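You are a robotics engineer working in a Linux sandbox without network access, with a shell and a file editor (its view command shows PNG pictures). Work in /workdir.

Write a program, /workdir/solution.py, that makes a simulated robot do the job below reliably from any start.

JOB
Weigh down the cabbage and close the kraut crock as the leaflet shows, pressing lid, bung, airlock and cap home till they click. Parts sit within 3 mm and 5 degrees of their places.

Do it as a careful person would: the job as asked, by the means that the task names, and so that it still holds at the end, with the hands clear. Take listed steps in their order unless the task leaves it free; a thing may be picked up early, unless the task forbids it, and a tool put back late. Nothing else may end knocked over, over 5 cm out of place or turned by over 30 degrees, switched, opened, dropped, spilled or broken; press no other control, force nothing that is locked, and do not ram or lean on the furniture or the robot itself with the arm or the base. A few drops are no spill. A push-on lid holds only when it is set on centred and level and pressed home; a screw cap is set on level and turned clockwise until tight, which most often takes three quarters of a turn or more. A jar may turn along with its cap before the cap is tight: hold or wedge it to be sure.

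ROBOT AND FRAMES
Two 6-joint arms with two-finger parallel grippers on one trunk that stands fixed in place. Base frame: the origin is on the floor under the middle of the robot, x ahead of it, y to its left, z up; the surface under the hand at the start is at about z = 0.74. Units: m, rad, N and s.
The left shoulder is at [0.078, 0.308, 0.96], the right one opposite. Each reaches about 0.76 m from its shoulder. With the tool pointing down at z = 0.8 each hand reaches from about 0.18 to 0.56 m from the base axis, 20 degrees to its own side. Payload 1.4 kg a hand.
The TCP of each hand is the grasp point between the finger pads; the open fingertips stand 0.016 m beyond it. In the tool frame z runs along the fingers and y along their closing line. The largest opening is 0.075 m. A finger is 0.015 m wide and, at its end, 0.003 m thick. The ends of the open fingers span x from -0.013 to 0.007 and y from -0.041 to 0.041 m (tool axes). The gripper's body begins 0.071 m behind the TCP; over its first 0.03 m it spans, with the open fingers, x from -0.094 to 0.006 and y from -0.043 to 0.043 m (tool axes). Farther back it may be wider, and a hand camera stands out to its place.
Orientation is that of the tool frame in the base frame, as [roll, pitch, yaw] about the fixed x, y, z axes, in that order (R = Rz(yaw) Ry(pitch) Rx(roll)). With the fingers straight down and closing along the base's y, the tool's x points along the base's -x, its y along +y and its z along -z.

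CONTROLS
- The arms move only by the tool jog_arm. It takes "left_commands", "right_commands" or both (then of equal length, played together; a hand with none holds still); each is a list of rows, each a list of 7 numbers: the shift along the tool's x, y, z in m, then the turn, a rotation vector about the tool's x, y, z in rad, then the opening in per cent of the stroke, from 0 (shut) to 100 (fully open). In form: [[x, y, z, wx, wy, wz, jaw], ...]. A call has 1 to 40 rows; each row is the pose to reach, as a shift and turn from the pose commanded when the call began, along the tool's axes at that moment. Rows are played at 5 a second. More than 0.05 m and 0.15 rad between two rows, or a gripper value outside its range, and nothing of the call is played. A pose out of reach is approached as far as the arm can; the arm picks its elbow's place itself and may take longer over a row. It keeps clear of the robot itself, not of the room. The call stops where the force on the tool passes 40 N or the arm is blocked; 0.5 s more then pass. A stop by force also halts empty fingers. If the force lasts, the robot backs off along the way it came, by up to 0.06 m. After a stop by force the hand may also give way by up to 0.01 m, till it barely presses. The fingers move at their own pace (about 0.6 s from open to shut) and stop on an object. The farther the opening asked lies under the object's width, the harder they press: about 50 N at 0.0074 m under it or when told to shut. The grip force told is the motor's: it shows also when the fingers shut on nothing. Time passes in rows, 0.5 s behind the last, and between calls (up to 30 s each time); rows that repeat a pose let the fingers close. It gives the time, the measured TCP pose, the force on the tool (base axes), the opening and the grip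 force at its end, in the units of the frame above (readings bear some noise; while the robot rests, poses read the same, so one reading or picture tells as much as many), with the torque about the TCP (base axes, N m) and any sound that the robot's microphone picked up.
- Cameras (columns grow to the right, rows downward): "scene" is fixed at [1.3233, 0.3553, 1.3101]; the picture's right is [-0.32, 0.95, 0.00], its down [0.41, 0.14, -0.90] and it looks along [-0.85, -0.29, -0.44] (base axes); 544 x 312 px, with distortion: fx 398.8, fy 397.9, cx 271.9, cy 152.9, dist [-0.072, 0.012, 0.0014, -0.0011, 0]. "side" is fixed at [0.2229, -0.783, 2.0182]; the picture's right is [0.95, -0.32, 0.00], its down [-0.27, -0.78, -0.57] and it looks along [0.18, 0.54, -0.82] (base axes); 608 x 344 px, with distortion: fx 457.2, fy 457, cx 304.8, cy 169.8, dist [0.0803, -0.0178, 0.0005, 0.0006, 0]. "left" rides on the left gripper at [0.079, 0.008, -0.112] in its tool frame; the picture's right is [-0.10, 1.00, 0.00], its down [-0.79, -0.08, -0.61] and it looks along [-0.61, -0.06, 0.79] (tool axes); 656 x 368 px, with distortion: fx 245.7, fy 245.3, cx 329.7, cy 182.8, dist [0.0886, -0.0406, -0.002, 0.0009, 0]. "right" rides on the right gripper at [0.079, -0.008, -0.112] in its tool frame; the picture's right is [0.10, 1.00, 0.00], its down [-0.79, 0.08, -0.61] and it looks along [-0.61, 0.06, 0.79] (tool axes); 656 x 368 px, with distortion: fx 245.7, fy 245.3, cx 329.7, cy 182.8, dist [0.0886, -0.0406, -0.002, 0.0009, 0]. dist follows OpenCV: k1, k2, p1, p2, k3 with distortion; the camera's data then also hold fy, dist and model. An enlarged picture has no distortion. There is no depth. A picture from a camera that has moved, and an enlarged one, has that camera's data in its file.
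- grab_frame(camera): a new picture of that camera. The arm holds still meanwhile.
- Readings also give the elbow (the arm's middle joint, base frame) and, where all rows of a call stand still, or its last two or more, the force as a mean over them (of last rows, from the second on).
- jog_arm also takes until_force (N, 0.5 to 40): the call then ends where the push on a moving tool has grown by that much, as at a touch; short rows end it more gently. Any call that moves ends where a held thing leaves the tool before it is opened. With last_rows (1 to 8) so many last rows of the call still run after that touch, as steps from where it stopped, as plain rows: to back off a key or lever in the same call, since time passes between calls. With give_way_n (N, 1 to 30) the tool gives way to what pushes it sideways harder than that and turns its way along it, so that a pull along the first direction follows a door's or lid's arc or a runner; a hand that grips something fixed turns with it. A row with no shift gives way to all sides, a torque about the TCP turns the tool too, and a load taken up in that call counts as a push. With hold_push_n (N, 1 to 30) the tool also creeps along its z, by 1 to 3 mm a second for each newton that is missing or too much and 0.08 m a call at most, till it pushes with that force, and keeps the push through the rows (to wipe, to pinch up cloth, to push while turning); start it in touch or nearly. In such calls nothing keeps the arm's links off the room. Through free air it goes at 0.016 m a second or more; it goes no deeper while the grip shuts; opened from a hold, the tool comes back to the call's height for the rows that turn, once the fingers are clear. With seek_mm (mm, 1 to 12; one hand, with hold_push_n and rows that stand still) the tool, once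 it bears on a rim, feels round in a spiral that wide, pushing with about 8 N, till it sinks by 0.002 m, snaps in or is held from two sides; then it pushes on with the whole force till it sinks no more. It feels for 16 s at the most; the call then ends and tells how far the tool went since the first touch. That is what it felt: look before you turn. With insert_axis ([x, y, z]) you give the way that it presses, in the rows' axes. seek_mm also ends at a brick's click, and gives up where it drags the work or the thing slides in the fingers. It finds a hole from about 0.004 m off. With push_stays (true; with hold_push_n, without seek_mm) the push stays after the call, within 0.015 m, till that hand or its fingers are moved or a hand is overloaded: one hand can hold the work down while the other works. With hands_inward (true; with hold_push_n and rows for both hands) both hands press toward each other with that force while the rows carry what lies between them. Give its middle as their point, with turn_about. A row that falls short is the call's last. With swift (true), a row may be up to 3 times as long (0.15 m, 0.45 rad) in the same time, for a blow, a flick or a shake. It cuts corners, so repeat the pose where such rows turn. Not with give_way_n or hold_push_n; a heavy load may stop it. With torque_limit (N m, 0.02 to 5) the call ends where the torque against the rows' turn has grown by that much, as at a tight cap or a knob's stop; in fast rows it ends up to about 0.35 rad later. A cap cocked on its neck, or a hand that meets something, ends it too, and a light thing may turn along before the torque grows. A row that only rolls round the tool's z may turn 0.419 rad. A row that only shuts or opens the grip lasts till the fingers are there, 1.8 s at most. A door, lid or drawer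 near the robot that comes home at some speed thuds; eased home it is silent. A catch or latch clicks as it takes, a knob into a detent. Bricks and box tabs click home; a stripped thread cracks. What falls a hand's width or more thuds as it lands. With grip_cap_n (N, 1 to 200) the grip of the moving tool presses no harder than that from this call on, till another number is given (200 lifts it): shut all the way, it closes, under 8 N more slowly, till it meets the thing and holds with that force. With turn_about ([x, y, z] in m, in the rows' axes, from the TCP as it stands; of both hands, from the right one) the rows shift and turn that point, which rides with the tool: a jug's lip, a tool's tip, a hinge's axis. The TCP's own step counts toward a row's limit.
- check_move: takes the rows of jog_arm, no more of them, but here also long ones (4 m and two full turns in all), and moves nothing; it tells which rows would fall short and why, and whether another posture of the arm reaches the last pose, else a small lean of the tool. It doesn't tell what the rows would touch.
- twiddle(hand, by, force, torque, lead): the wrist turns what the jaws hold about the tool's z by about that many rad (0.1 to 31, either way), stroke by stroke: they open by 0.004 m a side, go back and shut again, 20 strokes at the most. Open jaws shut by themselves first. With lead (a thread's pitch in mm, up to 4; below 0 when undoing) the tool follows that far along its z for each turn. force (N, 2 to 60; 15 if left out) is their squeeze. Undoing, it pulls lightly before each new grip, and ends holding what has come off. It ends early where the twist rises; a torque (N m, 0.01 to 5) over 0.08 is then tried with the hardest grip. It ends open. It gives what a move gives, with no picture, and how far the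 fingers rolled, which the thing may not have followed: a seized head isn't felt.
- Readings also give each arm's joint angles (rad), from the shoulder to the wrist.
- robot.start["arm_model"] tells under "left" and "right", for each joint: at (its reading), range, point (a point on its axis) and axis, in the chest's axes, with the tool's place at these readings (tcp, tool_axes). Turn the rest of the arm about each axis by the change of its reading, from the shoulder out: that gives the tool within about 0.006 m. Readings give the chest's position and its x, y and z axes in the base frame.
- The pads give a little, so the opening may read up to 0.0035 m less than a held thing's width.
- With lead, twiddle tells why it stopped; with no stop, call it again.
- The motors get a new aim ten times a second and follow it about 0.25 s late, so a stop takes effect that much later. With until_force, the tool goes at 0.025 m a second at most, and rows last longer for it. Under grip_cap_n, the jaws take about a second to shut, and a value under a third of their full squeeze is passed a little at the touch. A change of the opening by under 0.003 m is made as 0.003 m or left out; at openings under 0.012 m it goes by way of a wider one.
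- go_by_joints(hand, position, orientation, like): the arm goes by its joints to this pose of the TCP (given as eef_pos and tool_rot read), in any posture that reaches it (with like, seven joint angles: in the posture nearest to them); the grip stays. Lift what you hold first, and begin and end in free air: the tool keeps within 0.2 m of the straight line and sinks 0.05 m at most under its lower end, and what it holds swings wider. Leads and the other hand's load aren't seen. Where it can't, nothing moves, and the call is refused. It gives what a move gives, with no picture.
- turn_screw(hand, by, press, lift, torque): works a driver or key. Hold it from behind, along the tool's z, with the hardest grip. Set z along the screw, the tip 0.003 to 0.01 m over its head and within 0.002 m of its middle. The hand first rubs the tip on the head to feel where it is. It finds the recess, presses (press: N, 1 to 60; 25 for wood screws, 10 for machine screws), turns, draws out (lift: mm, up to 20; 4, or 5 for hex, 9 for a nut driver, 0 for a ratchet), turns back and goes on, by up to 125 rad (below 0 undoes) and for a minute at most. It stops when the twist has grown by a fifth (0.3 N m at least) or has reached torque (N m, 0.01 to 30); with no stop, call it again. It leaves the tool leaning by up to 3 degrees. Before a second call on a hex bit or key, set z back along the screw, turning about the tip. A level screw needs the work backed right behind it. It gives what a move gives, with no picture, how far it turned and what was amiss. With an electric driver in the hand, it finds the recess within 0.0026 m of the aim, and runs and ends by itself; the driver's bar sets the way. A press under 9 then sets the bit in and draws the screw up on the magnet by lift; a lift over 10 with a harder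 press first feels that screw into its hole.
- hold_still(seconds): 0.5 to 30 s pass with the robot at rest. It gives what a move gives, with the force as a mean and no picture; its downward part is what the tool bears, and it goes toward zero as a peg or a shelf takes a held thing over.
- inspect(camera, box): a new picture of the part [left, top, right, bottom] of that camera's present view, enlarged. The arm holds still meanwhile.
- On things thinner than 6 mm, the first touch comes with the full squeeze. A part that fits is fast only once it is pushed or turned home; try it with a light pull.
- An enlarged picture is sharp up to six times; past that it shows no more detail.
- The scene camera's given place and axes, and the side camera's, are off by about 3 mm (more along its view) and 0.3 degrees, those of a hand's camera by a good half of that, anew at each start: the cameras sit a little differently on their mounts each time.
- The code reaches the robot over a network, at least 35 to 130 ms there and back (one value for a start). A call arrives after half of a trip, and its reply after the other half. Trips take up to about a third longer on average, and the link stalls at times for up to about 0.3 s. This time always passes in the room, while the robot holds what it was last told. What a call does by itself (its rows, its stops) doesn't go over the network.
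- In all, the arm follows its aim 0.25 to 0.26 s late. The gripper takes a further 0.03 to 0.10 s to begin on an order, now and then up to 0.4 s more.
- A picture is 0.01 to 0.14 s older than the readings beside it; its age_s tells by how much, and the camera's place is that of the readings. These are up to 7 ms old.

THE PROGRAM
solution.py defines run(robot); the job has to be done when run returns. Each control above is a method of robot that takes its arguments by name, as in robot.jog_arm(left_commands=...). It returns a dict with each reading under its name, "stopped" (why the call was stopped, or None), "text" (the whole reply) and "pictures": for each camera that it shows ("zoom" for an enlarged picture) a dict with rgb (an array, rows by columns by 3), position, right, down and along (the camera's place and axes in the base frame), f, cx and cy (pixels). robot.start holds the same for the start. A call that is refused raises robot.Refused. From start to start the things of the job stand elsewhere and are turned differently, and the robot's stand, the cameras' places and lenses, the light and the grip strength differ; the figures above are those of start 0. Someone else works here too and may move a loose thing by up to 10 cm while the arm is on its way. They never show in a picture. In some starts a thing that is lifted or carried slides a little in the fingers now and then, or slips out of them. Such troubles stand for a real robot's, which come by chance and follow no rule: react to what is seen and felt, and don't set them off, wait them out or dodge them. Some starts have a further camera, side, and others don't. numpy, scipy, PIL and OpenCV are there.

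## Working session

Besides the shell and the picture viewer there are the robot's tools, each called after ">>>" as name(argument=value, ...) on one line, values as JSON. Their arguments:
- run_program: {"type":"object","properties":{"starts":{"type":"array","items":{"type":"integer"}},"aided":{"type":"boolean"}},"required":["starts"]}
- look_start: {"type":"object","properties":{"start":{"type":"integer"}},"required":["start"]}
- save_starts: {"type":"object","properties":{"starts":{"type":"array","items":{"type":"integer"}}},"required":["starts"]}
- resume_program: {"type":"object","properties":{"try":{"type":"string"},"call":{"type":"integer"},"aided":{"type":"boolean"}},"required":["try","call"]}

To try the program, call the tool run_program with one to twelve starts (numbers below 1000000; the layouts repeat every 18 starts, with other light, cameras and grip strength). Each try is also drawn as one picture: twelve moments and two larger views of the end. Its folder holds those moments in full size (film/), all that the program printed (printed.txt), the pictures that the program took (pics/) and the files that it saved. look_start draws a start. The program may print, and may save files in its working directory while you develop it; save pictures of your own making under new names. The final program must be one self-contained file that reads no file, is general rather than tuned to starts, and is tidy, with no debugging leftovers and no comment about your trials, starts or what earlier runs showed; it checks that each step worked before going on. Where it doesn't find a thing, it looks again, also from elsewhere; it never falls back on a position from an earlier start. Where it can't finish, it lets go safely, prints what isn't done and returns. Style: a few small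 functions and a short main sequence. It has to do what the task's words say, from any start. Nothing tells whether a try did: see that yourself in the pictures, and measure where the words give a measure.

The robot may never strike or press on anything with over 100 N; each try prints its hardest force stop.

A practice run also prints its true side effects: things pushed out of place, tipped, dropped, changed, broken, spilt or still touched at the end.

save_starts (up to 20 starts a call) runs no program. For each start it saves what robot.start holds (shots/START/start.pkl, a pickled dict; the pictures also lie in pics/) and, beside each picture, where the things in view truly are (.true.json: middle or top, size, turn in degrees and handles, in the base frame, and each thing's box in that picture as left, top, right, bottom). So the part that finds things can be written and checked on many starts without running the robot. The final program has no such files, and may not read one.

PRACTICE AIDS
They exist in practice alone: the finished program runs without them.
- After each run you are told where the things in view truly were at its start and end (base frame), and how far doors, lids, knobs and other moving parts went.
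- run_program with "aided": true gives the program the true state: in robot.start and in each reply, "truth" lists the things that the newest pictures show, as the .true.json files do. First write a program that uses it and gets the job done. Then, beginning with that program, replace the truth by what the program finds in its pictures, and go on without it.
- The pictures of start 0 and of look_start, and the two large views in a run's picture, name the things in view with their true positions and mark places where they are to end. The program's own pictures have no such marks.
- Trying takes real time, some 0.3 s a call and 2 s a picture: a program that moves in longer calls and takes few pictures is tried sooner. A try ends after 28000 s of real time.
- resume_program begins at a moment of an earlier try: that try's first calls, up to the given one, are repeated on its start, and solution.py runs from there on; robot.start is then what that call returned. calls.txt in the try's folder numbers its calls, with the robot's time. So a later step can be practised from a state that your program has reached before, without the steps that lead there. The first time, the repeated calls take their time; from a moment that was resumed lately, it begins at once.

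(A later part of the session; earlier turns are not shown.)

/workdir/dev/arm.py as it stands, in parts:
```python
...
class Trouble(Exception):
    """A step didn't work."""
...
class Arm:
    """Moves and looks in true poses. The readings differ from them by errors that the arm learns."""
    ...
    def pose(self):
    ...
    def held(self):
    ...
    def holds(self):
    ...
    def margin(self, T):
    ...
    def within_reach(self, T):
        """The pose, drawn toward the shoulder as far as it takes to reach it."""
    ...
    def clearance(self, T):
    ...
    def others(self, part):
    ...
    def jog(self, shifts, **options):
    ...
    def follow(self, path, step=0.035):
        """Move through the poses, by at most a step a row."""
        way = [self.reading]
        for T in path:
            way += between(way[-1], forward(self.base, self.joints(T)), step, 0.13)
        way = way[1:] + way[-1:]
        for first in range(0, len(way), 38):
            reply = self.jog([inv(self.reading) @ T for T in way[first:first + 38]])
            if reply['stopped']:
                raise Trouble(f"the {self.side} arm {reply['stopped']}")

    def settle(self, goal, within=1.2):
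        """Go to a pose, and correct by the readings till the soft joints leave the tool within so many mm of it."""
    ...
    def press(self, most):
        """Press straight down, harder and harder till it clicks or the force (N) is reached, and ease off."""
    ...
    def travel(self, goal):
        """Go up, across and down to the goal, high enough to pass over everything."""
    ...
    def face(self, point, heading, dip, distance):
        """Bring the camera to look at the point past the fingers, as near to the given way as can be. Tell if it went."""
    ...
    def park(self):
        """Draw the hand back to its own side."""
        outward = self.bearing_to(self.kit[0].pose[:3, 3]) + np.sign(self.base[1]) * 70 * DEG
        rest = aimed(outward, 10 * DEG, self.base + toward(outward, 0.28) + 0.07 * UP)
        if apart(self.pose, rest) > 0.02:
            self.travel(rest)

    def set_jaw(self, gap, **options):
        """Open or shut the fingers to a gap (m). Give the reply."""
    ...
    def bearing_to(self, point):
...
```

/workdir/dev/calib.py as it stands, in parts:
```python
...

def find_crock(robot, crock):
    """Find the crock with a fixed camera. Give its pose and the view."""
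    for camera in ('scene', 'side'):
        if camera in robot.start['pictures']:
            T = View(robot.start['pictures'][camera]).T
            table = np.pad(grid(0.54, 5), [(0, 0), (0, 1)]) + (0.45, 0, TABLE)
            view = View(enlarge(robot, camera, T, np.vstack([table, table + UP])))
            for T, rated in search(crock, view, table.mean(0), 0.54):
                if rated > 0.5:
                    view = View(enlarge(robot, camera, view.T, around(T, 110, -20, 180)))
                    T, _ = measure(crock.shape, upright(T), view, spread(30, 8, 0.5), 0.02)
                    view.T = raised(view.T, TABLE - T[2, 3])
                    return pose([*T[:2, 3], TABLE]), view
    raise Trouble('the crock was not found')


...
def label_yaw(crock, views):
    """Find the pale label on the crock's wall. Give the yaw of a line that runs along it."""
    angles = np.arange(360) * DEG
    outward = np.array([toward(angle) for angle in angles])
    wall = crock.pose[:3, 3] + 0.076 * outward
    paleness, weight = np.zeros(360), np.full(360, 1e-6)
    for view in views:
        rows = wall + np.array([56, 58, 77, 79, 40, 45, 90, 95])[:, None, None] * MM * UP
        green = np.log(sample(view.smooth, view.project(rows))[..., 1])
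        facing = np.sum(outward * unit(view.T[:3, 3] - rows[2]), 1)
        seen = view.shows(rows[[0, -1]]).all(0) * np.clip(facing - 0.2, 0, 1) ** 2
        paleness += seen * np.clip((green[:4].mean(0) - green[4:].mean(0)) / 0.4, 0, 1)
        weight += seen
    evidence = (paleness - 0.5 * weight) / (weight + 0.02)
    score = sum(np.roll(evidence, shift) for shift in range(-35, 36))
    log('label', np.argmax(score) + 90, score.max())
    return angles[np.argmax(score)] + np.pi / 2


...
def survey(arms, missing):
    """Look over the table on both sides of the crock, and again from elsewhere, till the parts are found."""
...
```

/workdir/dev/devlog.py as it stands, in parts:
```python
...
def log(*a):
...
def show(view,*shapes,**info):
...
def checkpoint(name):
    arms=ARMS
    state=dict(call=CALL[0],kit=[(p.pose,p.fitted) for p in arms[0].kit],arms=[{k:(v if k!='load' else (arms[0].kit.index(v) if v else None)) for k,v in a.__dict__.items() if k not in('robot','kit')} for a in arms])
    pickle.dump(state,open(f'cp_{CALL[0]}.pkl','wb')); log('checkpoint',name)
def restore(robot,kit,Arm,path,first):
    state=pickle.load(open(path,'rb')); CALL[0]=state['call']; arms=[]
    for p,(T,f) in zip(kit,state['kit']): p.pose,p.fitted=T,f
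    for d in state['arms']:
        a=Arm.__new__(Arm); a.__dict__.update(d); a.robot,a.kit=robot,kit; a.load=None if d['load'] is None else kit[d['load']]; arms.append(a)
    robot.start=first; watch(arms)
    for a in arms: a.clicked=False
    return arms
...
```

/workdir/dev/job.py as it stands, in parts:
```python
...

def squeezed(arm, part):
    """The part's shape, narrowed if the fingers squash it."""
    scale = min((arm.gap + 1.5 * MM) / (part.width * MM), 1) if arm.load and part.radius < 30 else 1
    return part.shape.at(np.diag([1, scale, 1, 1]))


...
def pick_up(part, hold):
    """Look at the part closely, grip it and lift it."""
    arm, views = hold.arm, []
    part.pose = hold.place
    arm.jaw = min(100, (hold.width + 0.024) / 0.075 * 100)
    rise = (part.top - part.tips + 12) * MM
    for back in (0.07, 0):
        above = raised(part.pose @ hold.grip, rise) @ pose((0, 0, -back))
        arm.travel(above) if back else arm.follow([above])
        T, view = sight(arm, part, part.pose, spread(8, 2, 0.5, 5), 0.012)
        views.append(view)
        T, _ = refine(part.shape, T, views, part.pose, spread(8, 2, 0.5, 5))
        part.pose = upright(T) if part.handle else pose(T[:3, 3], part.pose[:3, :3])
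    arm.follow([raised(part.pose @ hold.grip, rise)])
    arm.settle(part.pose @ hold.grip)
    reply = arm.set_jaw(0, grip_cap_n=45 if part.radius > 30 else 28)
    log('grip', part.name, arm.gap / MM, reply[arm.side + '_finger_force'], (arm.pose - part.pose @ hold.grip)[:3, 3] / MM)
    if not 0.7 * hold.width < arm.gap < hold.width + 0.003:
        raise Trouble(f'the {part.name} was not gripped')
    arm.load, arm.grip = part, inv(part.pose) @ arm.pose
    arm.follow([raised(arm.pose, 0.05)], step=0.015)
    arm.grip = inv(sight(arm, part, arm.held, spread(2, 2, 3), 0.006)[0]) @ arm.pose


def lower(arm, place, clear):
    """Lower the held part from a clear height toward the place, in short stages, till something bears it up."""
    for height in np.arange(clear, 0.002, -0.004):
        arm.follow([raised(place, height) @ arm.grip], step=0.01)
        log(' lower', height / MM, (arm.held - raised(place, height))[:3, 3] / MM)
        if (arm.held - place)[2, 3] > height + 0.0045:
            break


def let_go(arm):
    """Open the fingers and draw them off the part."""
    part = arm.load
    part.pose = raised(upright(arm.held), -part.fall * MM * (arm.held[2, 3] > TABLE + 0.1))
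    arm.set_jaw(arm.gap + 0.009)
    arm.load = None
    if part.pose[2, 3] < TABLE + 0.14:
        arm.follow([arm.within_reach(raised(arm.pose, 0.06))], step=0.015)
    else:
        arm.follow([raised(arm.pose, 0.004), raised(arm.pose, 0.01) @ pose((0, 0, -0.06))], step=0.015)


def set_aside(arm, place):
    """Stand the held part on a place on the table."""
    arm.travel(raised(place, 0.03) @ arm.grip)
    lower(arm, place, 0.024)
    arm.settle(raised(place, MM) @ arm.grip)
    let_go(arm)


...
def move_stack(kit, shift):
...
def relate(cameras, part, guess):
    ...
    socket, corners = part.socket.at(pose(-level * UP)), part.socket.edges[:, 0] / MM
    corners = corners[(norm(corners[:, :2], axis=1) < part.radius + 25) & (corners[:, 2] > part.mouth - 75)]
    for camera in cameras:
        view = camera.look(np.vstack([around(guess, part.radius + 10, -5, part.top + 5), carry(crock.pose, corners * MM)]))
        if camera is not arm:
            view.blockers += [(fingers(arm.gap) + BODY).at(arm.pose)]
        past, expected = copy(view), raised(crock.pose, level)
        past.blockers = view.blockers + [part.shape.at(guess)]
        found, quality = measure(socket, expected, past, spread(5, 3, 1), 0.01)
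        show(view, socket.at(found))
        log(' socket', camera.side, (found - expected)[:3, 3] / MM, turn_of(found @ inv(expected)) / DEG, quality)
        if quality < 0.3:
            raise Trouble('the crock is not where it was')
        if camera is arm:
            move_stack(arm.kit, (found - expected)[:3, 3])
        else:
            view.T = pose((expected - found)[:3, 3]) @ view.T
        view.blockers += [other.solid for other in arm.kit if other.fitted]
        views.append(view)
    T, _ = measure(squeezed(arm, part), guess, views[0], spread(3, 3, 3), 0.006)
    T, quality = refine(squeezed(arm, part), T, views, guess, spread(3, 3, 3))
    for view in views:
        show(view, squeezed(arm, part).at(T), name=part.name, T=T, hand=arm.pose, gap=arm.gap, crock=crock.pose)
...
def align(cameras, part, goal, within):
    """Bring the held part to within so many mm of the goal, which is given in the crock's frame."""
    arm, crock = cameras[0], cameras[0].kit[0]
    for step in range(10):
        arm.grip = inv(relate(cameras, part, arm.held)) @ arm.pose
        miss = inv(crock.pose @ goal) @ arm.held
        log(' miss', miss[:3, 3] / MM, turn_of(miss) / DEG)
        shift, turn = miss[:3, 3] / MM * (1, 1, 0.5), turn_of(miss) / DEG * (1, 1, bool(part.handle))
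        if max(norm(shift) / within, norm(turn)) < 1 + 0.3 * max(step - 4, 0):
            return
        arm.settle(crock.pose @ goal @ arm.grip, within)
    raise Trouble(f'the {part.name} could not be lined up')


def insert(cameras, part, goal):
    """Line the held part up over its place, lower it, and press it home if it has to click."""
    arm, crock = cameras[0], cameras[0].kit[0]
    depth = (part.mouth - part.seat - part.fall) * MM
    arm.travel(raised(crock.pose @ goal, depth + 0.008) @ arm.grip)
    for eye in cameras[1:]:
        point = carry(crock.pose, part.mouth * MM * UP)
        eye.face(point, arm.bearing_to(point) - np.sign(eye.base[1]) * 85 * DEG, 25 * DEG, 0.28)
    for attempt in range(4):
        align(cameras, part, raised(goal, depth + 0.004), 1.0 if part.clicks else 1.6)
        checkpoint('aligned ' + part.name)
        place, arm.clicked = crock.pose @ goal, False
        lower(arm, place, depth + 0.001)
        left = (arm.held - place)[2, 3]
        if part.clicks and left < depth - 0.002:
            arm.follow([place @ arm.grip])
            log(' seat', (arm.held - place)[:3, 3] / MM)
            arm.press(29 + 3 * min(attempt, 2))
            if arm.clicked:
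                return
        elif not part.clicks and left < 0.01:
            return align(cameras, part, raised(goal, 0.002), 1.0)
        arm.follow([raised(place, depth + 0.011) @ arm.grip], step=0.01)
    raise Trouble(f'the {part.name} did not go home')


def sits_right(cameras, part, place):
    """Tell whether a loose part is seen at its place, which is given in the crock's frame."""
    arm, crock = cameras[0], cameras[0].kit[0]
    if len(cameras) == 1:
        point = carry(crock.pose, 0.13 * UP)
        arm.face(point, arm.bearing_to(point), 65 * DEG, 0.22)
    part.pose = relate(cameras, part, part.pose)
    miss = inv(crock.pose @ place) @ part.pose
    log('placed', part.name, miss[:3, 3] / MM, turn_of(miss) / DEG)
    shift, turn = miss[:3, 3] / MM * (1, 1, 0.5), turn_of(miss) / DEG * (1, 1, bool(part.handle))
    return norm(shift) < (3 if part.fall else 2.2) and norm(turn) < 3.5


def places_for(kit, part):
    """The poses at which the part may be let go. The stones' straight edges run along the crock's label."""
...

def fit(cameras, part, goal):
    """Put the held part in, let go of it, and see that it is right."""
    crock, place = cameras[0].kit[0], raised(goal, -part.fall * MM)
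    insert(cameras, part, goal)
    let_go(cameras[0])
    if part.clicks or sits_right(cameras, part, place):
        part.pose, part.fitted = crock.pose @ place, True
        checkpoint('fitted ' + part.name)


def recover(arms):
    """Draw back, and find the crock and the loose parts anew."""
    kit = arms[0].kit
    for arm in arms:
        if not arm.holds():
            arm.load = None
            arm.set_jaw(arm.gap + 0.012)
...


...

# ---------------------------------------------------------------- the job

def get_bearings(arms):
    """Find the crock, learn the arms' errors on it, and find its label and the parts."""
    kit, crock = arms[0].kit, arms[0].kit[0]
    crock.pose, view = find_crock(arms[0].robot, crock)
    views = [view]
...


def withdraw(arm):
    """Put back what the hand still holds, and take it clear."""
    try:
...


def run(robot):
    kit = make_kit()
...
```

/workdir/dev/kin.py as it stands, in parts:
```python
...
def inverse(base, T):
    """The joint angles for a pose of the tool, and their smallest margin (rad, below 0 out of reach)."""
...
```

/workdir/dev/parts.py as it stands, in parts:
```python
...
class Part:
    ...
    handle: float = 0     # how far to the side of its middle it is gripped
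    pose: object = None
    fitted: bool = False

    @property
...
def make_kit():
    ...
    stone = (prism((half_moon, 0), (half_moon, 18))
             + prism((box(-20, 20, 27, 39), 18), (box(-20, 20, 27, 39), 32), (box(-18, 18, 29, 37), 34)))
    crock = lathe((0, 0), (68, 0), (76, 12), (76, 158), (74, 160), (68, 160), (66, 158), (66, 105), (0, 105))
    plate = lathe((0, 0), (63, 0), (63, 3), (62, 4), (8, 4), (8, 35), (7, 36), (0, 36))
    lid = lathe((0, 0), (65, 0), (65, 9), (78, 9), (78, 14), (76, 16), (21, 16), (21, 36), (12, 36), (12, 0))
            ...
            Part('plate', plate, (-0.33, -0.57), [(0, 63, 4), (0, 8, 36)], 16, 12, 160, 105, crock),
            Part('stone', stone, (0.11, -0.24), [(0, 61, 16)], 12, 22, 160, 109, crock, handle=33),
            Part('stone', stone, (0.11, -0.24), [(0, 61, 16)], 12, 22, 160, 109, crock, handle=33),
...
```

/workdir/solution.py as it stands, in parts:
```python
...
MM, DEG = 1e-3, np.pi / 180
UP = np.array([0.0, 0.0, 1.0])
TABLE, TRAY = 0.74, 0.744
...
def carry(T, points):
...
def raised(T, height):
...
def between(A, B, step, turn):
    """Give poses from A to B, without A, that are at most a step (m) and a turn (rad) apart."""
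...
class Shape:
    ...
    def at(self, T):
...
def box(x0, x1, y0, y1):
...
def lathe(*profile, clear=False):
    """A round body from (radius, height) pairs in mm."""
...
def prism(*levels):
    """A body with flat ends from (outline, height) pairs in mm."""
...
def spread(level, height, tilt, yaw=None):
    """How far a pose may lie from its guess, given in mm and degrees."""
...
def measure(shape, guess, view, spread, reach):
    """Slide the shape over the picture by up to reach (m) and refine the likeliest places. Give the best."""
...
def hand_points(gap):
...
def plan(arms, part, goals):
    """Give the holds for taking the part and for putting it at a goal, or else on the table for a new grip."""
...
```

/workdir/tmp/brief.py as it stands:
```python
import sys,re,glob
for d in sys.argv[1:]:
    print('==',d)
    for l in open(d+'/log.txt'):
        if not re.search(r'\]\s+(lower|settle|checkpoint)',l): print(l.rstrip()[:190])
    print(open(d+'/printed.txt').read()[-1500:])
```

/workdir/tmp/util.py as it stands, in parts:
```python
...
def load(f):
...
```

```bash
cd /workdir && cp -r dev dev_bak3 && python3 - <<'EOF'
import re
def sub(path, old, new, count=1):
    s=open(path).read(); assert s.count(old)>=1, (path, old); open(path,'w').write(s.replace(old,new,count))
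P='dev/parts.py'
sub(P,"prism((box(-20, 20, 27, 39), 18), (box(-20, 20, 27, 39), 32), (box(-18, 18, 29, 37), 34)))","prism((box(-20, 20, 27.5, 39.5), 18), (box(-20, 20, 27.5, 39.5), 32), (box(-18, 18, 29.5, 37.5), 34)))")
sub(P,"lathe((0, 0), (63, 0), (63, 3), (62, 4), (8, 4), (8, 35), (7, 36), (0, 36))","lathe((0, 0), (62, 0), (63, 1), (63, 3), (62, 4), (8, 4), (8, 34), (7, 36), (0, 36))")
sub(P,"handle=33)","handle=33.5)",2)
sub(P,"    pose: object = None\n","    pose: object = None\n    origin: object = None  # where it last stood on the table\n")
A='dev/arm.py'
sub(A,'''        for first in range(0, len(way), 38):
            reply = self.jog([inv(self.reading) @ T for T in way[first:first + 38]])
            if reply['stopped']:
                raise Trouble(f"the {self.side} arm {reply['stopped']}")
''','''        for first in range(0, len(way), 36):
            rows = between(self.reading, way[first], 0.045, 0.14) + way[first + 1:first + 36]
            reply = self.jog([inv(self.reading) @ T for T in rows[:40]])
            if reply['stopped'] or norm((self.reading - rows[-1])[:3, 3]) > 0.04:
                raise Trouble(f"the {self.side} arm {reply['stopped'] or 'fell short'}")
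''')
J='dev/job.py'
sub(J,'''    arm.load, arm.grip = part, inv(part.pose) @ arm.pose
''','''    arm.load, arm.grip = part, inv(part.pose) @ arm.pose
    if on_table(part.pose):
        part.origin = part.pose
''')
sub(J,'''def squeezed(arm, part):''','''def on_table(T):
    return T[2, 3] < TABLE + 0.05


def squeezed(arm, part):''')
sub(J,"(arm.held[2, 3] > TABLE + 0.1))","(not on_table(arm.held)))")
sub(J,'''def lower(arm, place, clear):
    """Lower the held part from a clear height toward the place, in short stages, till something bears it up."""
    for height in np.arange(clear, 0.002, -0.004):
        arm.follow([raised(place, height) @ arm.grip], step=0.01)
        log(' lower', height / MM, (arm.held - raised(place, height))[:3, 3] / MM)
        if (arm.held - place)[2, 3] > height + 0.0045:
            break
''','''def lower(arm, place):
    """Lower the held part toward the place in short stages, till something bears it up. Give the height left."""
    for height in np.arange((arm.held - place)[2, 3] - 0.003, 0.001, -0.004):
        arm.follow([raised(place, height) @ arm.grip], step=0.01)
        log(' lower', height / MM, (arm.held - raised(place, height))[:3, 3] / MM)
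        if (arm.held - place)[2, 3] > height + 0.0045:
            break
    return (arm.held - place)[2, 3]
''')
sub(J,"    lower(arm, place, 0.024)\n","    lower(arm, place)\n")
sub(J,"found, quality = measure(socket, expected, past, spread(5, 3, 1), 0.01)","found, quality = measure(socket, expected, past, spread(8, 3, 1), 0.015)")
sub(J,'''    for view in views:
        show(view, squeezed(arm, part).at(T), name=part.name, T=T, hand=arm.pose, gap=arm.gap, crock=crock.pose)
''','''    for view in views: show(view, squeezed(arm, part).at(T), name=part.name, T=T, hand=arm.pose, gap=arm.gap, crock=crock.pose)  #dev
''')
sub(J,'''    if quality < 0.3:
        raise Trouble(f'the {part.name} is not where it should be')
    return T
''','''    behind_wall = arm.load and level < 0.14
    if quality < 0.3 and not behind_wall:
        raise Trouble(f'the {part.name} is not where it should be')
    return T if quality >= 0.3 else guess
''')
sub(J,'''        arm.settle(crock.pose @ goal @ arm.grip, within)
''','''        aim = crock.pose @ goal @ arm.grip
        if arm.margin(aim) < 0 or clearance(carry(aim, hand_points(arm.gap)), arm.others(part)) < -0.002:
            raise Trouble(f'the {part.name} has shifted in the fingers')
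        arm.settle(aim, within)
''')
s=open(J).read()
a=s.index('def insert('); b=s.index('def sits_right(')
s=s[:a]+'''def lay_in(arm, part, goal):
    """Lower the plate or a stone into the crock. A stone keeps toward the wall till it is beside the other."""
    crock, aside = arm.kit[0], goal @ pose((0, 1.2 * MM * bool(part.handle), 0))
    align([arm], part, raised(aside, 0.056), 1.6)
    for height, target in ((0.023, aside), (0.002, goal)):
        if lower(arm, raised(crock.pose @ aside, height)) > 0.008:
            raise Trouble(f'the {part.name} caught on something')
        align([arm], part, raised(target, height), 1.2 if height > 0.01 else 1.0)


def plug_in(cameras, part, goal):
    """Line the held part up over its socket, lower it, and press it home if it has to click."""
    arm, crock = cameras[0], cameras[0].kit[0]
    depth = (part.mouth - part.seat - part.fall) * MM
    for attempt in range(4):
        align(cameras, part, raised(goal, depth + 0.004), 1.0)
        checkpoint('aligned ' + part.name)
        place, arm.clicked = crock.pose @ goal, False
        left = lower(arm, place)
        if part.clicks and left < depth - 0.002:
            arm.follow([place @ arm.grip])
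            log(' seat', (arm.held - place)[:3, 3] / MM)
            arm.press(29 + 3 * min(attempt, 2))
            if arm.clicked:
                return
        elif not part.clicks and left < 0.01:
            return align(cameras, part, raised(goal, 0.002), 1.0)
        arm.follow([raised(place, depth + 0.011) @ arm.grip], step=0.01)
    raise Trouble(f'the {part.name} did not go home')


'''+s[b:]
a=s.index('def fit('); b=s.index('# ---------------------------------------------------------------- the job')
s=s[:a]+'''def fit(arm, other, part, goal):
    """Put the held part in, let go of it, and see that it is right. Above the crock, the other hand watches."""
    crock, place, cameras = arm.kit[0], raised(goal, -part.fall * MM), [arm]
    arm.travel(raised(crock.pose @ place, (part.mouth - part.seat + 8) * MM) @ arm.grip)
    if part.seat < 150:
        lay_in(arm, part, goal)
    else:
        point = carry(crock.pose, part.mouth * MM * UP)
        if other.face(point, arm.bearing_to(point) - np.sign(other.base[1]) * 85 * DEG, 25 * DEG, 0.28):
            cameras.append(other)
        plug_in(cameras, part, goal)
    let_go(arm)
    if part.clicks or sits_right(cameras, part, place):
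        part.pose, part.fitted = crock.pose @ place, True
        checkpoint('fitted ' + part.name)


def withdraw(arm):
    """Put back what the hand still holds, and take it clear."""
    if not arm.holds():
        arm.load = None
        arm.set_jaw(arm.gap + 0.012)
    arm.follow([arm.within_reach(raised(arm.pose, 0.04))], step=0.015)
    if arm.load:
        set_aside(arm, arm.load.origin)
    arm.park()


def recover(arms):
    """Draw back, and find the crock and the loose parts anew."""
    kit = arms[0].kit
    checkpoint('recovering')
    for arm in sorted(arms, key=Arm.holds):
        withdraw(arm)
    shift = (find_crock(arms[0].robot, kit)[0] - kit[0].pose)[:3, 3]
    log('crock shift', shift / MM)
    if norm(shift) > 0.02:
        move_stack(kit, shift)
    survey(arms, [part for part in kit if not part.fitted and (part.pose is None or on_table(part.pose))])


def install(arms, part):
    """Bring a part to its place, by way of the table if it needs a new grip. After a mishap, try again."""
    kit, mishap = arms[0].kit, False
    for _ in range(8):
        try:
            if mishap:
                recover(arms)
            take, put = plan(arms, part, places_for(kit, part))
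            arm, other = sorted(arms, key=lambda arm: arm is not take.arm)
            goal, mishap = inv(kit[0].pose) @ put.place, False
            other.park()
            pick_up(part, take)
            checkpoint('holding ' + part.name)
            if on_table(put.place):
                set_aside(arm, put.place)
            else:
                fit(arm, other, part, goal)
        except Trouble as trouble:
            print(f'Looking again, as {trouble}.')
            log('TROUBLE', trouble)
            mishap = True
        if part.fitted:
            return
    raise Trouble(f'the {part.name} would not go to its place')


'''+s[b:]
a=s.index('def withdraw(arm):', s.index('def get_bearings')); b=s.index('def run(')
s=s[:a]+s[b:]
s=s.replace('''    for arm in arms:
        withdraw(arm)
''','''    for arm in sorted(arms, key=Arm.holds):
        try:
            withdraw(arm)
        except (Trouble, robot.Refused) as trouble:
            print(f'The {arm.side} hand is not clear, as {trouble}.')
''') if False else s
s=s[:s.rindex('    for arm in arms:\n')]+'''    for arm in sorted(arms, key=Arm.holds):
        try:
            withdraw(arm)
        except (Trouble, robot.Refused) as trouble:
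            print(f'The {arm.side} hand is not clear, as {trouble}.')
'''
s=s.replace("crock.pose, view = find_crock(arms[0].robot, crock)","crock.pose, view = find_crock(arms[0].robot, kit)")
s=s.replace('''    if len(cameras) == 1:
        point = carry(crock.pose, 0.13 * UP)''','''    if not part.fall:
        point = carry(crock.pose, 0.13 * UP)''')
open(J,'w').write(s)
C='dev/calib.py'
sub(C,'''def find_crock(robot, crock):
    """Find the crock with a fixed camera. Give its pose and the view."""
''','''def find_crock(robot, kit):
    """Find the crock, with its lid if that is on, by a fixed camera. Give its pose and the view."""
    crock, lid = kit[0], kit[4]
    if lid.fitted:
        crock = replace(crock, shape=crock.shape + lid.shape.at(pose(lid.seat * MM * UP)))
''')
sub(A,'''        outward = self.bearing_to(self.kit[0].pose[:3, 3]) + np.sign(self.base[1]) * 70 * DEG
''','''        crock = self.kit[0].pose
        outward = (0 if crock is None else self.bearing_to(crock[:3, 3])) + np.sign(self.base[1]) * 70 * DEG
''')
sub('dev/devlog.py',"kit=[(p.pose,p.fitted) for p in arms[0].kit]","kit=[(p.pose,p.fitted,p.origin) for p in arms[0].kit]")
sub('dev/devlog.py',"for p,(T,f) in zip(kit,state['kit']): p.pose,p.fitted=T,f","for p,(T,f,o) in zip(kit,state['kit']): p.pose,p.fitted,p.origin=T,f,o")
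EOF
python3 build.py final && python3 build.py dev && python3 -m pyflakes solution.py 2>/dev/null | grep -v "undefined name '\(log\|show\|checkpoint\|watch\)'" | head; grep -n "def withdraw" solution.py
```

```text
1069 lines
1108 lines
1015:def withdraw(arm):
```

```bash
cd /workdir && python3 - <<'EOF'
def sub(path, old, new, count=1):
    s=open(path).read(); assert s.count(old)>=1, (path, old); open(path,'w').write(s.replace(old,new,count))
J='dev/job.py'
sub(J,'''    arm.follow([arm.within_reach(raised(arm.pose, 0.04))], step=0.015)
    if arm.load:''','''    if arm.clearance(arm.pose) < 0.03:
        arm.follow([arm.within_reach(raised(arm.pose, 0.04))], step=0.015)
    if arm.load:''')
EOF
python3 build.py dev
```

```text
1109 lines
```

>>> run_program(starts=[37,38,39,40])

```text
start 37: the program ran to its end; ended at 533 s after 348 calls; force stops 0; side effects: none; picture: runs/023_start37/film.png
truly, at the start (base frame, m): kraut crock middle [0.521, -0.032, 0.82], turned -1.0 degrees; brine plate middle [0.632, 0.206, 0.762], turned -88.0 degrees; stone weight middle [0.474, 0.287, 0.761], turned 2.0 degrees; stone weight middle [0.477, 0.177, 0.761], turned 2.0 degrees; airlock bell middle [0.544, -0.333, 0.767], turned -122.0 degrees; crock lid middle [0.67, -0.275, 0.762], turned -90.0 degrees; bung middle [0.54, -0.21, 0.758], turned -90.0 degrees; airlock cup middle [0.53, -0.28, 0.783], turned -90.0 degrees; dust cap middle [0.585, -0.405, 0.752], turned -90.0 degrees; airlock parts tray middle [0.605, -0.305, 0.751], turned -90.0 degrees; crock weights tray middle [0.56, 0.244, 0.747], turned -88.0 degrees
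truly, at the end (base frame, m): kraut crock middle [0.521, -0.032, 0.82], turned -1.0 degrees; brine plate middle [0.521, -0.033, 0.863], turned -113.0 degrees; stone weight middle [0.519, -0.062, 0.866], turned 177.0 degrees; stone weight middle [0.522, -0.001, 0.866], turned -2.0 degrees; airlock bell middle [0.523, -0.032, 0.968], turned -87.0 degrees; crock lid middle [0.521, -0.032, 0.909], turned -46.0 degrees; bung middle [0.521, -0.032, 0.927], turned -73.0 degrees; airlock cup middle [0.521, -0.032, 0.958], turned -62.0 degrees; dust cap middle [0.521, -0.032, 0.994], turned -49.0 degrees; crock weights tray middle [0.56, 0.244, 0.747], turned -88.0 degrees
The crock is weighed down and closed.

start 38: the program ran to its end; ended at 585 s after 350 calls; force stops 0; side effects: none; picture: runs/023_start38/film.png
truly, at the start (base frame, m): kraut crock middle [0.556, 0.025, 0.82], turned 87.0 degrees; brine plate middle [0.675, 0.315, 0.762], turned -90.0 degrees; stone weight middle [0.52, 0.401, 0.761], turned 0.0 degrees; stone weight middle [0.52, 0.291, 0.761], turned 0.0 degrees; airlock bell middle [0.54, -0.3, 0.767], turned -90.0 degrees; crock lid middle [0.67, -0.225, 0.762], turned -90.0 degrees; bung middle [0.54, -0.16, 0.758], turned -90.0 degrees; airlock cup middle [0.53, -0.23, 0.783], turned -90.0 degrees; dust cap middle [0.585, -0.355, 0.752], turned -90.0 degrees
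truly, at the end (base frame, m): kraut crock middle [0.556, 0.025, 0.82], turned 87.0 degrees; brine plate middle [0.557, 0.024, 0.863], turned -121.0 degrees; stone weight middle [0.586, 0.026, 0.866], turned -85.0 degrees; stone weight middle [0.523, 0.023, 0.866], turned 91.0 degrees; airlock bell middle [0.556, 0.024, 0.968], turned -55.0 degrees; crock lid middle [0.556, 0.025, 0.909], turned -83.0 degrees; bung middle [0.556, 0.025, 0.927], turned -72.0 degrees; airlock cup middle [0.556, 0.025, 0.958], turned -67.0 degrees; dust cap middle [0.556, 0.025, 0.994], turned -51.0 degrees
Looking again, as no arm can bring the stone to its place.
Looking again, as the right arm fell short.
The crock is weighed down and closed.

start 39: the program ran to its end; ended at 535 s after 366 calls; force stops 0; side effects: none; picture: runs/023_start39/film.png
truly, at the start (base frame, m): kraut crock middle [0.54, 0.022, 0.82], turned 37.0 degrees; brine plate middle [0.675, 0.265, 0.762], turned -90.0 degrees; stone weight middle [0.52, 0.351, 0.761], turned 0.0 degrees; stone weight middle [0.52, 0.241, 0.761], turned 0.0 degrees; airlock bell middle [0.54, -0.35, 0.767], turned -90.0 degrees; crock lid middle [0.669, -0.255, 0.762], turned 81.0 degrees; bung middle [0.54, -0.21, 0.758], turned -90.0 degrees; airlock cup middle [0.53, -0.28, 0.783], turned -90.0 degrees; dust cap middle [0.585, -0.405, 0.752], turned -90.0 degrees; crock weights tray middle [0.605, 0.305, 0.747], turned -90.0 degrees
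truly, at the end (base frame, m): kraut crock middle [0.541, 0.022, 0.82], turned 37.0 degrees; brine plate middle [0.541, 0.021, 0.863], turned -118.0 degrees; stone weight middle [0.522, 0.046, 0.866], turned 38.0 degrees; stone weight middle [0.558, -0.003, 0.866], turned -142.0 degrees; airlock bell middle [0.54, 0.022, 0.968], turned -47.0 degrees; crock lid middle [0.541, 0.022, 0.909], turned 133.0 degrees; bung middle [0.541, 0.022, 0.927], turned -69.0 degrees; airlock cup middle [0.541, 0.022, 0.958], turned -62.0 degrees; dust cap middle [0.541, 0.022, 0.994], turned -45.0 degrees
The crock is weighed down and closed.

start 40: the program ran to its end; ended at 608 s after 369 calls; force stops 0; side effects: none; picture: runs/023_start40/film.png
truly, at the start (base frame, m): kraut crock middle [0.56, -0.014, 0.82], turned 51.0 degrees; brine plate middle [0.646, 0.232, 0.762], turned -93.0 degrees; stone weight middle [0.496, 0.327, 0.761], turned -3.0 degrees; stone weight middle [0.489, 0.218, 0.761], turned -3.0 degrees; airlock bell middle [0.535, -0.344, 0.767], turned -88.0 degrees; crock lid middle [0.663, -0.265, 0.762], turned -88.0 degrees; bung middle [0.531, -0.205, 0.758], turned -88.0 degrees; airlock cup middle [0.523, -0.275, 0.783], turned -88.0 degrees; dust cap middle [0.582, -0.398, 0.752], turned -88.0 degrees; crock weights tray middle [0.578, 0.277, 0.747], turned -93.0 degrees
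truly, at the end (base frame, m): kraut crock middle [0.56, -0.014, 0.82], turned 51.0 degrees; brine plate middle [0.559, -0.015, 0.863], turned -119.0 degrees; stone weight middle [0.493, 0.319, 0.761], turned -7.0 degrees; stone weight middle [0.537, 0.005, 0.866], turned 51.0 degrees; airlock bell middle [0.535, -0.344, 0.767], turned -88.0 degrees; crock lid middle [0.663, -0.265, 0.762], turned -88.0 degrees; bung middle [0.531, -0.205, 0.758], turned -88.0 degrees; airlock cup middle [0.523, -0.275, 0.783], turned -88.0 degrees; dust cap middle [0.582, -0.398, 0.752], turned -88.0 degrees
Looking again, as the left arm fell short.
Looking again, as the left arm fell short.
Looking again, as the left arm fell short.
Looking again, as the left arm fell short.
Looking again, as the left arm fell short.
Looking again, as the left arm fell short.
Looking again, as the left arm fell short.
Looking again, as the left arm fell short.
Stopped, as the stone would not go to its place. Not fitted: stone, lid, bung, cup, bell, cap
```

```bash
cd /workdir; ls runs/023_start37 | grep -v "^v[0-9]\|^cp_" ; cat runs/023_start37/printed.txt | head; python3 tmp/brief.py runs/023_start38 | grep -n -v "press\|socket\| part " | sed -n 1,75p | cut -c1-170
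```

```text
calls.txt
film
film.png
log.txt
moves.pkl
pics
printed.txt
replies.txt
solution.py
views.pkl
The crock is weighed down and closed.
1:== runs/023_start38
2:[3] fingers left [-0.  -0.1  0.5] 0.472
3:[4] fingers right [0.2 3.7 3.1] 0.469
4:[19] errors [ 0.2 -0.1  0.4  3.3  0.6 -3.4] [21.7  2.1 -1.9] 7 1.8
5:[34] errors [-0.2  0.8 -0.2  4.1 -0.2 -7.2] [21.4 -2.5 -2. ] 7 2.6
6:[35] label 92 -0.135
7:[39] survey [681.3 312.9 744. ] [785.4 540.4 744.6] [528.  258.7 742.3] [ 669.1 -231.5  743.9] [ 542.  -167.7  743.8] [ 536.1 -236.3  742. ] [ 544.8 -306.3  743.1] [ 58
8:[39] plan plate left 45.0 0.016 5.5 [563.1  20.4 845. ]
9:[42] sight plate [1.7 2.5 1.1] [ 0.6 -0.1  0.4] 0.876 0.063
10:[44] sight plate [ 0.3 -0.   0.2] [ 0.6 -0.1  0.5] 0.836 0.051
11:[48] grip plate 15.1 45.7 [-1.2 -0.3 -1.3]
12:[50] sight plate [ 0.1 -0.7  0.6] [ 0.3 -0.2  0.1] 0.851 0.114
15:[52]  miss [-1.7  0.5  6.4] [ 0.  -0.  -0.3]
18:[54]  miss [-0.2  1.6 -1.4] [ 0.1 -0.2  0.1]
21:[56]  miss [-0.1  0.2 -0.1] [ 0.1  0.2 -0. ]
24:[65]  miss [ 0.3 -0.6  2.5] [0.2 0.2 0.1]
27:[69]  miss [ 0.5 -2.4  0.6] [-0.1 -0.1 -0.2]
30:[71]  miss [0.1 0.7 0.9] [-0.1 -0.3  0.1]
33:[77]  miss [-0.   0.3  2.9] [-0.1 -0.   0.2]
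36:[79]  miss [-0.1  0.2 -0.7] [0.  0.1 0.1]
39:[83] placed plate [0.  0.2 0.7] [ 0.   0.  -0.1]
40:[83] TROUBLE no arm can bring the stone to its place
41:[88] crock shift [-159.6 -142.8   -0.8]
42:[99] TROUBLE the right arm fell short
43:[106] crock shift [155.4 150.4   0. ]
44:[110] survey [527.8 259.  742.2] [529.7 370.3 742. ] [ 668.8 -231.9  743.6] [ 541.8 -168.2  743.7] [ 535.8 -236.6  741.7] [ 544.3 -306.7  743.1] [ 588.8 -361.1  743.2]
45:[110] plan stone left 30.0 0.040 7.3 [558.5  27.2 849. ]
46:[113] sight stone [-2.  -0.4  0.4] [0.3 0.1 0.6] 0.728 0.059
47:[115] sight stone [ 0.7 -1.   0.6] [ 0.4  0.  -0.3] 0.752 0.052
48:[118] grip stone 39.5 42.9 [-0.   0.3  0.4]
49:[120] sight stone [-0.1 -1.9 -0.9] [ 1.  -0.1  0.7] 0.661 0.090
52:[122]  miss [ 6.9  9.8 -1.7] [ 1.1 -0.2 -1. ]
55:[125]  miss [ 0.9 -1.   0.8] [ 0.2 -0.1 -0.2]
58:[134]  miss [-1.2  0.7  6.8] [-0.4 -0.2  0.1]
61:[137]  miss [-2.8  0.6 -0.1] [-0.   0.1 -0.1]
64:[139]  miss [ 0.1  0.1 -1.1] [ 0.1  0.1 -0.2]
67:[144]  miss [0.9 1.  6.6] [ 0.  -0.3  0.4]
70:[146]  miss [-0.  -0.1  0.3] [-0.6 -0.3  0.6]
73:[150] placed stone [-0.3  2.  -0.6] [-0.1 -0.5 -0.3]
74:[150] plan stone left 45.0 0.040 7.5 [564.3  21.7 850.1]
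75:[152] sight stone [-3.7  1.9  2.5] [ 0.  -0.1 -1.4] 0.601 0.077
76:[154] sight stone [ 0.7 -0.   0.2] [-0.   0.1  1.2] 0.640 0.064
77:[158] grip stone 39.5 44.1 [-0.2  0.2 -1.1]
78:[160] sight stone [ 0.4 -0.4  0.2] [ 0.5 -0.4  0.3] 0.651 0.048
81:[162]  miss [-2.6 -4.8 -1.2] [-1.6  1.   0.5]
84:[164]  miss [-0.2  0.3  0. ] [0.1 0.4 0.4]
87:[173]  miss [ 0.5 -0.5  3.7] [ 0.1  0.1 -0.1]
90:[175]  miss [1.1 0.1 0.3] [ 0.1 -0.   0.2]
93:[181]  miss [-2.7  1.7  2.5] [ 0.9  0.  -1.6]
96:[183]  miss [-0.9  0.6  0.8] [ 0.1 -0.5 -1.2]
99:[185]  miss [-0.   0.4  0.2] [-0.2  0.1  0. ]
102:[189] placed stone [ 0.7 -1.   0.2] [-0.9  0.   2.1]
103:[189] plan lid right 40.0 0.042 6.0 [564.1  22.1 891.3]
104:[192] sight lid [ 7.1  0.3 -2.6] [-0.2 -0.  -0.1] 0.842 0.091
105:[194] sight lid [0.8 1.7 0.1] [-0.1 -0.1 -0.2] 0.851 0.086
106:[197] grip lid 41.3 42.4 [-0.1  0.4 -0. ]
107:[199] sight lid [ 1.2  1.2 -0. ] [-0.3 -0.1 -0.1] 0.848 0.083
111:[203]  miss [-1.   2.4  0.2] [-0.7  0.8 -0.3]
115:[207]  miss [ 0.1 -0.1 -0.5] [-0.2 -0.1 -0.3]
116:[211]  seat [0. 1. 3.]
122:[218] plan bung right 50.0 0.032 5.4 [563.8  19.4 914. ]
123:[221] sight bung [ 2.9  1.6 -1. ] [-0.1  0.1 -0.2] 0.796 0.135
124:[223] sight bung [-0.5  1.1 -0.6] [-0.1  0.1  0.4] 0.777 0.094
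125:[227] grip bung 27.0 24.6 [ 0.1  0.2 -0.8]
126:[229] sight bung [-3.6 -0.2  0.7] [ 0.8  0.3 -0.5] 0.652 0.267
130:[233]  miss [ 3.  -0.5  7.9] [ 0.2  0.1 -0.7]
134:[238]  miss [0.5 0.1 0.6] [-0.   0.  -0.1]
135:[243]  seat [-0.2  1.3  6. ]
139:[248] plan cup right 50.0 0.036 5.5 [563.2  18.4 919.6]
140:[251] sight cup [-0.1 -1.4  1.3] [-0.2  0.4  1. ] 0.647 0.058
141:[253] sight cup [-0.5  0.4 -0.6] [-0.3  0.4 -1.2] 0.661 0.072
142:[257] grip cup 34.8 24.4 [ 0.3 -0.3 -0.4]
143:[259] sight cup [-1.9  0.5 -0.2] [1.1 0.3 0.4] 0.651 0.058
147:[263]  miss [-2.6 -1.9  4.3] [-0.2  0.5 -0.1]
151:[266]  miss [-0.7 -1.   0.2] [-0.2 -0.   0.2]
```

```bash
cd /workdir && python3 tmp/brief.py runs/023_start40 | grep -v "press\|socket\| part " | sed -n 1,70p | cut -c1-170
```

```text
== runs/023_start40
[3] fingers left [-0.8 -0.3  2.5] 0.485
[4] fingers right [ 3.   0.9 -2.8] 0.435
[19] errors [-0.   0.3  0.6  0.8 -0.2  0.3] [-1.3 -1.3  1.4] 7 1.8
[34] errors [ 0.1  0.3 -0.2 -1.7  0.6 -2.4] [-15.1  -0.8   1. ] 7 1.1
[35] label 411 2.7
[39] survey [635.8 232.7 743.4] [481.6 186.  740.6] [488.4 297.1 740.5] [ 649.4 -268.9  744.7] [ 521.4 -208.9  743.6] [ 516.7 -278.3  742.1] [ 528.  -348.4  743.3] [ 574.
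[39] plan plate left 45.0 0.016 5.5 [554.  -16.9 845. ]
[42] sight plate [ 2.2 -2.8 -0.2] [ 0.1  0.  -0.2] 0.876 0.055
[44] sight plate [-0.4  0.2 -0.2] [ 0.1  0.  -0.4] 0.873 0.024
[48] grip plate 15.0 39.6 [ 1.4 -0.2  1. ]
[50] sight plate [-0.3 -0.1 -0. ] [0. 0. 0.] 0.858 0.125
[52]  miss [-2.1  0.9  7.8] [ 0.2 -0.1  0.3]
[54]  miss [0.6 0.  0.7] [ 0.  -0.1  0.2]
[63]  miss [ 0.7 -0.   3. ] [-0.1  0.4 -0.2]
[67]  miss [-1.   0.7 -1.4] [ 0.  -0.1 -0.2]
[70]  miss [0.2 1.5 1.3] [0.3 0.1 0.1]
[72]  miss [ 0.8  0.2 -0.5] [ 0.1  0.  -0.2]
[78]  miss [-0.5 -0.5  1.5] [-0.   0.1  0. ]
[80]  miss [-0.4 -0.5 -0.9] [-0.   0.2  0. ]
[84] placed plate [-1.1 -0.5  0.8] [ 0.3  0.  -0.1]
[84] plan stone left 30.0 0.040 7.3 [553.6 -18.4 848.6]
[86] sight stone [-2.5 -1.8  0.4] [0.2 0.  0.2] 0.737 0.059
[88] sight stone [-0.5 -0.   0.5] [0.2 0.1 0.1] 0.778 0.052
[91] grip stone 39.4 42.1 [-0.2 -1.1 -0.4]
[93] sight stone [-0.5 -0.8 -0.1] [ 0.9 -0.2  0.1] 0.663 0.085
[95]  miss [-3.5  1.7 -0.4] [ 0.9  0.5 -0.9]
[97]  miss [-0.7 -0.3 -0.6] [0.2 0.  0.1]
[106]  miss [1.8 0.8 3.6] [-0.2 -0.3  0.3]
[109]  miss [ 0.8  0.2 -0.2] [ 0.1  0.2 -0. ]
[115]  miss [1.2 1.2 3.4] [-0.2 -0.   0.1]
[117]  miss [ 1.  -0.2  0.4] [-0.5  0.  -0.1]
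[119]  miss [ 0.4 -0.5 -0.2] [ 0.  -0.3 -0. ]
[123] placed stone [-0.4  0.2  0.4] [ 0.4  0.8 -0.4]
[123] plan stone left 50.0 0.040 7.5 [554.3 -17.1 849.3]
[125] sight stone [-4.1  2.7  1.4] [ 0.5  0.3 -0.6] 0.604 0.048
[127] sight stone [ 0.6 -2.6  0.7] [ 0.6  0.1 -0.3] 0.627 0.048
[132] grip stone 39.7 45.8 [-0.  -0.4 -2.1]
[134] sight stone [ 0.3 -1.9  0.8] [-0.2  0.4  0.1] 0.670 0.054
[135] TROUBLE the left arm fell short
[151] crock shift [-0.1  0.5 -0.3]
[155] survey [488.3 297.7 740.2] [ 650.2 -267.6  744.9] [ 521.5 -207.9  744. ] [ 517.1 -277.5  742.6] [ 528.6 -347.5  743.6] [ 574.7 -400.4  743.8]
[155] plan stone left 50.0 0.040 7.5 [554.3 -17.1 849.3]
[158] sight stone [-4.7  0.3  1.8] [ 0.5  0.3 -1. ] 0.614 0.050
[160] sight stone [ 0.3 -0.7  0.4] [ 0.7  0.1 -0.2] 0.633 0.051
[163] grip stone 39.4 41.3 [-1.1 -0.7 -1. ]
[165] sight stone [-0.6 -0.1  0.5] [-0.1  0.3  0.2] 0.691 0.075
[166] TROUBLE the left arm fell short
[182] crock shift [-0.5  0.2 -0.3]
[186] survey [486.1 295.7 740.3] [ 649.1 -268.5  744.8] [ 520.8 -208.6  743.8] [ 516.4 -278.   742.4] [ 527.7 -347.9  743.4] [ 573.4 -400.8  743.9]
[186] plan stone left 50.0 0.040 7.5 [554.3 -17.1 849.3]
[189] sight stone [-3.9  0.5  1.5] [ 0.4  0.2 -0.6] 0.606 0.055
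[191] sight stone [ 0.4 -0.4  0.4] [0.8 0.1 0.1] 0.641 0.047
[194] grip stone 39.4 43.9 [-0.1 -0.2  0. ]
[196] sight stone [0.3 1.  0.5] [0.1 0.3 0.2] 0.719 0.078
[197] TROUBLE the left arm fell short
[212] crock shift [ 0.   0.5 -0.3]
[216] survey [486.6 294.7 739.4] [ 649.8 -267.3  744.9] [ 521.2 -207.6  743.9] [ 517.1 -277.1  742.3] [ 528.3 -347.   743.6] [ 574.5 -399.8  743.7]
[216] plan stone left 50.0 0.040 7.4 [554.3 -17.1 849.3]
[219] sight stone [-4.6 -0.5  2.9] [ 0.5  0.2 -0.6] 0.607 0.060
[221] sight stone [ 0.7 -0.2  0.1] [ 0.7  0.1 -0.1] 0.639 0.044
[225] grip stone 39.5 40.1 [-0.1  0.2 -1.7]
[227] sight stone [0.3 1.2 0.6] [-0.1  0.3  0.8] 0.719 0.069
[228] TROUBLE the left arm fell short
[242] crock shift [-0.1  0.4 -0.3]
[246] survey [486.4 292.7 739.8] [ 651.1 -268.5  744.4] [ 521.1 -208.9  744.1] [ 516.9 -278.1  742.4] [ 528.2 -348.2  743.6] [ 574.  -401.1  744. ]
[246] plan stone left 50.0 0.040 7.4 [554.3 -17.1 849.3]
[249] sight stone [-4.4 -0.   2.2] [ 0.5  0.3 -0.7] 0.615 0.069
[251] sight stone [0.2 0.  0.6] [ 0.6  0.  -0.3] 0.628 0.055
[255] grip stone 39.4 44.2 [ 0.4 -0.4 -0.5]
```

```bash
cd /workdir && grep -h label runs/02[23]*/log.txt; grep -A14 "^\[135\]" runs/023_start40/replies.txt | cut -c1-400; cat > tmp/mv.py <<'EOF'
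import sys,pickle
sys.path.insert(0,'/workdir/dev')
import numpy as np
np.set_printoptions(precision=3,suppress=True,linewidth=200)
def moves(d):
    out={}
    with open(d+'/moves.pkl','rb') as f:
        while True:
            try: c,k,kw,o=pickle.load(f); out[c]=(k,kw,o)
            except EOFError: return out
EOF
python3 - <<'EOF'
import sys; sys.path.insert(0,'/workdir/tmp')
from mv import *
from kin import *
M=moves('runs/023_start40')
k,kw,o=M[133]; R=Rotation.from_euler('xyz',o['left_tool_rot']).as_matrix(); T=pose(o['left_eef_pos'],R)
base=np.array([0.078-0.02,0.308,0.96])
print(o['left_joint angles'])
import pickle
st=pickle.load(open('runs/023_start40/cp_134.pkl','rb')); base=st['arms'][0]['base']
for r in M[135][1]['left_commands']:
    U=T@pose(r[:3],r[3:6]); q,m=inverse(base,U); print(U[:3,3],q,round(m,2))
EOF
```

```text
[35] label 226 29.9
[31] label 362 32.9
[35] label 405 32.5
[35] label 358 29.6
[35] label 92 -0.135
[35] label 398 23.1
[35] label 411 2.7
[135] jog_arm {'left_commands': 36} 
 t: 189.4
left_eef_pos: [0.4921, 0.3271, 0.9858]
left_tool_rot: [-3.081, 0.857, -1.597]
left_contact_force: [-0.7, -0.4, -2.6]
left_moment: [-0.01, -0.05, 0.02]
left_finger_gap: 0.0397
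left_finger_force: 45.0
left_joint angles: [0.164, 0.649, 0.0, 1.037, 1.52, 2.428, 1.709]
left_elbow: [0.237, 0.2711, 1.1698]
left hand out of reach, approached as far as the arm can: row 6 (row 6: joint 4 at its end (1 is at the shoulder); short by 0.021 m and 0.017 rad)
right_eef_pos: [0.2849, -0.4749, 1.0252]
right_tool_rot: [3.129, 0.153, 2.396]
right_contact_force: [0.4, 0.1, -0.3]
right_moment: [-0.05, 0.01, -0.04]
[0.168, 0.78, 0.0, 1.457, 0.99, 2.428, 1.726]
[0.494 0.325 0.858] [-0.168  0.732  1.412  1.081 -0.857 -1.726] 0.32
[0.493 0.325 0.888] [-0.168  0.696  1.351  1.18  -0.857 -1.726] 0.32
[0.493 0.325 0.918] [-0.168  0.67   1.272  1.284 -0.857 -1.726] 0.25
[0.492 0.325 0.949] [-0.168  0.658  1.172  1.396 -0.857 -1.726] 0.14
[0.492 0.325 0.978] [-0.168  0.662  1.046  1.518 -0.857 -1.727] 0.02
[0.492 0.325 1.008] [-0.168  0.689  0.881  1.656 -0.857 -1.727] -0.12
[0.499 0.307 1.002] [-0.19   0.697  0.874  1.601 -0.803 -1.627] -0.07
[0.507 0.288 0.996] [-0.211  0.705  0.867  1.546 -0.75  -1.527] -0.01
[0.514 0.268 0.99 ] [-0.232  0.712  0.859  1.491 -0.696 -1.427] 0.04
[0.521 0.248 0.986] [-0.253  0.72   0.852  1.437 -0.642 -1.327] 0.1
[0.528 0.228 0.983] [-0.275  0.728  0.844  1.382 -0.589 -1.227] 0.15
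[0.535 0.208 0.98 ] [-0.296  0.736  0.837  1.327 -0.535 -1.127] 0.2
[0.541 0.188 0.979] [-0.317  0.743  0.83   1.272 -0.481 -1.027] 0.2
[0.547 0.168 0.978] [-0.338  0.751  0.822  1.217 -0.427 -0.927] 0.19
[0.552 0.148 0.978] [-0.359  0.759  0.815  1.162 -0.374 -0.827] 0.19
[0.555 0.138 0.979] [-0.37   0.761  0.813  1.133 -0.348 -0.777] 0.19
[0.557 0.128 0.979] [-0.381  0.767  0.807  1.107 -0.32  -0.727] 0.19
[0.56  0.117 0.98 ] [-0.392  0.769  0.806  1.078 -0.294 -0.677] 0.19
[0.562 0.107 0.98 ] [-0.402  0.774  0.8    1.052 -0.266 -0.627] 0.19
[0.564 0.097 0.982] [-0.413  0.777  0.799  1.023 -0.24  -0.577] 0.19
[0.566 0.087 0.983] [-0.423  0.782  0.793  0.997 -0.213 -0.527] 0.18
[0.568 0.077 0.984] [-0.434  0.785  0.791  0.968 -0.187 -0.477] 0.18
[0.57  0.067 0.986] [-0.444  0.79   0.785  0.942 -0.159 -0.427] 0.18
[0.572 0.056 0.988] [-0.455  0.792  0.784  0.913 -0.133 -0.377] 0.18
[0.573 0.046 0.99 ] [-0.465  0.798  0.778  0.887 -0.105 -0.327] 0.18
[0.575 0.036 0.992] [-0.476  0.8    0.777  0.858 -0.079 -0.277] 0.18
[0.576 0.026 0.994] [-0.487  0.805  0.77   0.833 -0.052 -0.227] 0.18
[0.577 0.015 0.997] [-0.498  0.808  0.77   0.803 -0.026 -0.177] 0.18
[0.578 0.005 1.   ] [-0.508  0.813  0.763  0.778  0.002 -0.127] 0.17
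[ 0.579 -0.006  1.003] [-0.519  0.815  0.762  0.748  0.028 -0.077] 0.17
[ 0.58  -0.016  1.006] [-0.529  0.821  0.756  0.723  0.056 -0.027] 0.17
[ 0.58  -0.026  1.01 ] [-0.54   0.823  0.755  0.693  0.082  0.023] 0.17
[ 0.58  -0.037  1.013] [-0.55   0.829  0.748  0.668  0.109  0.073] 0.17
[ 0.581 -0.037  0.992] [-0.55   0.804  0.876  0.564  0.11   0.073] 0.21
[ 0.581 -0.037  0.971] [-0.55   0.795  0.975  0.474  0.11   0.073] 0.25
[ 0.581 -0.037  0.95 ] [-0.55   0.797  1.056  0.392  0.11   0.073] 0.27
```

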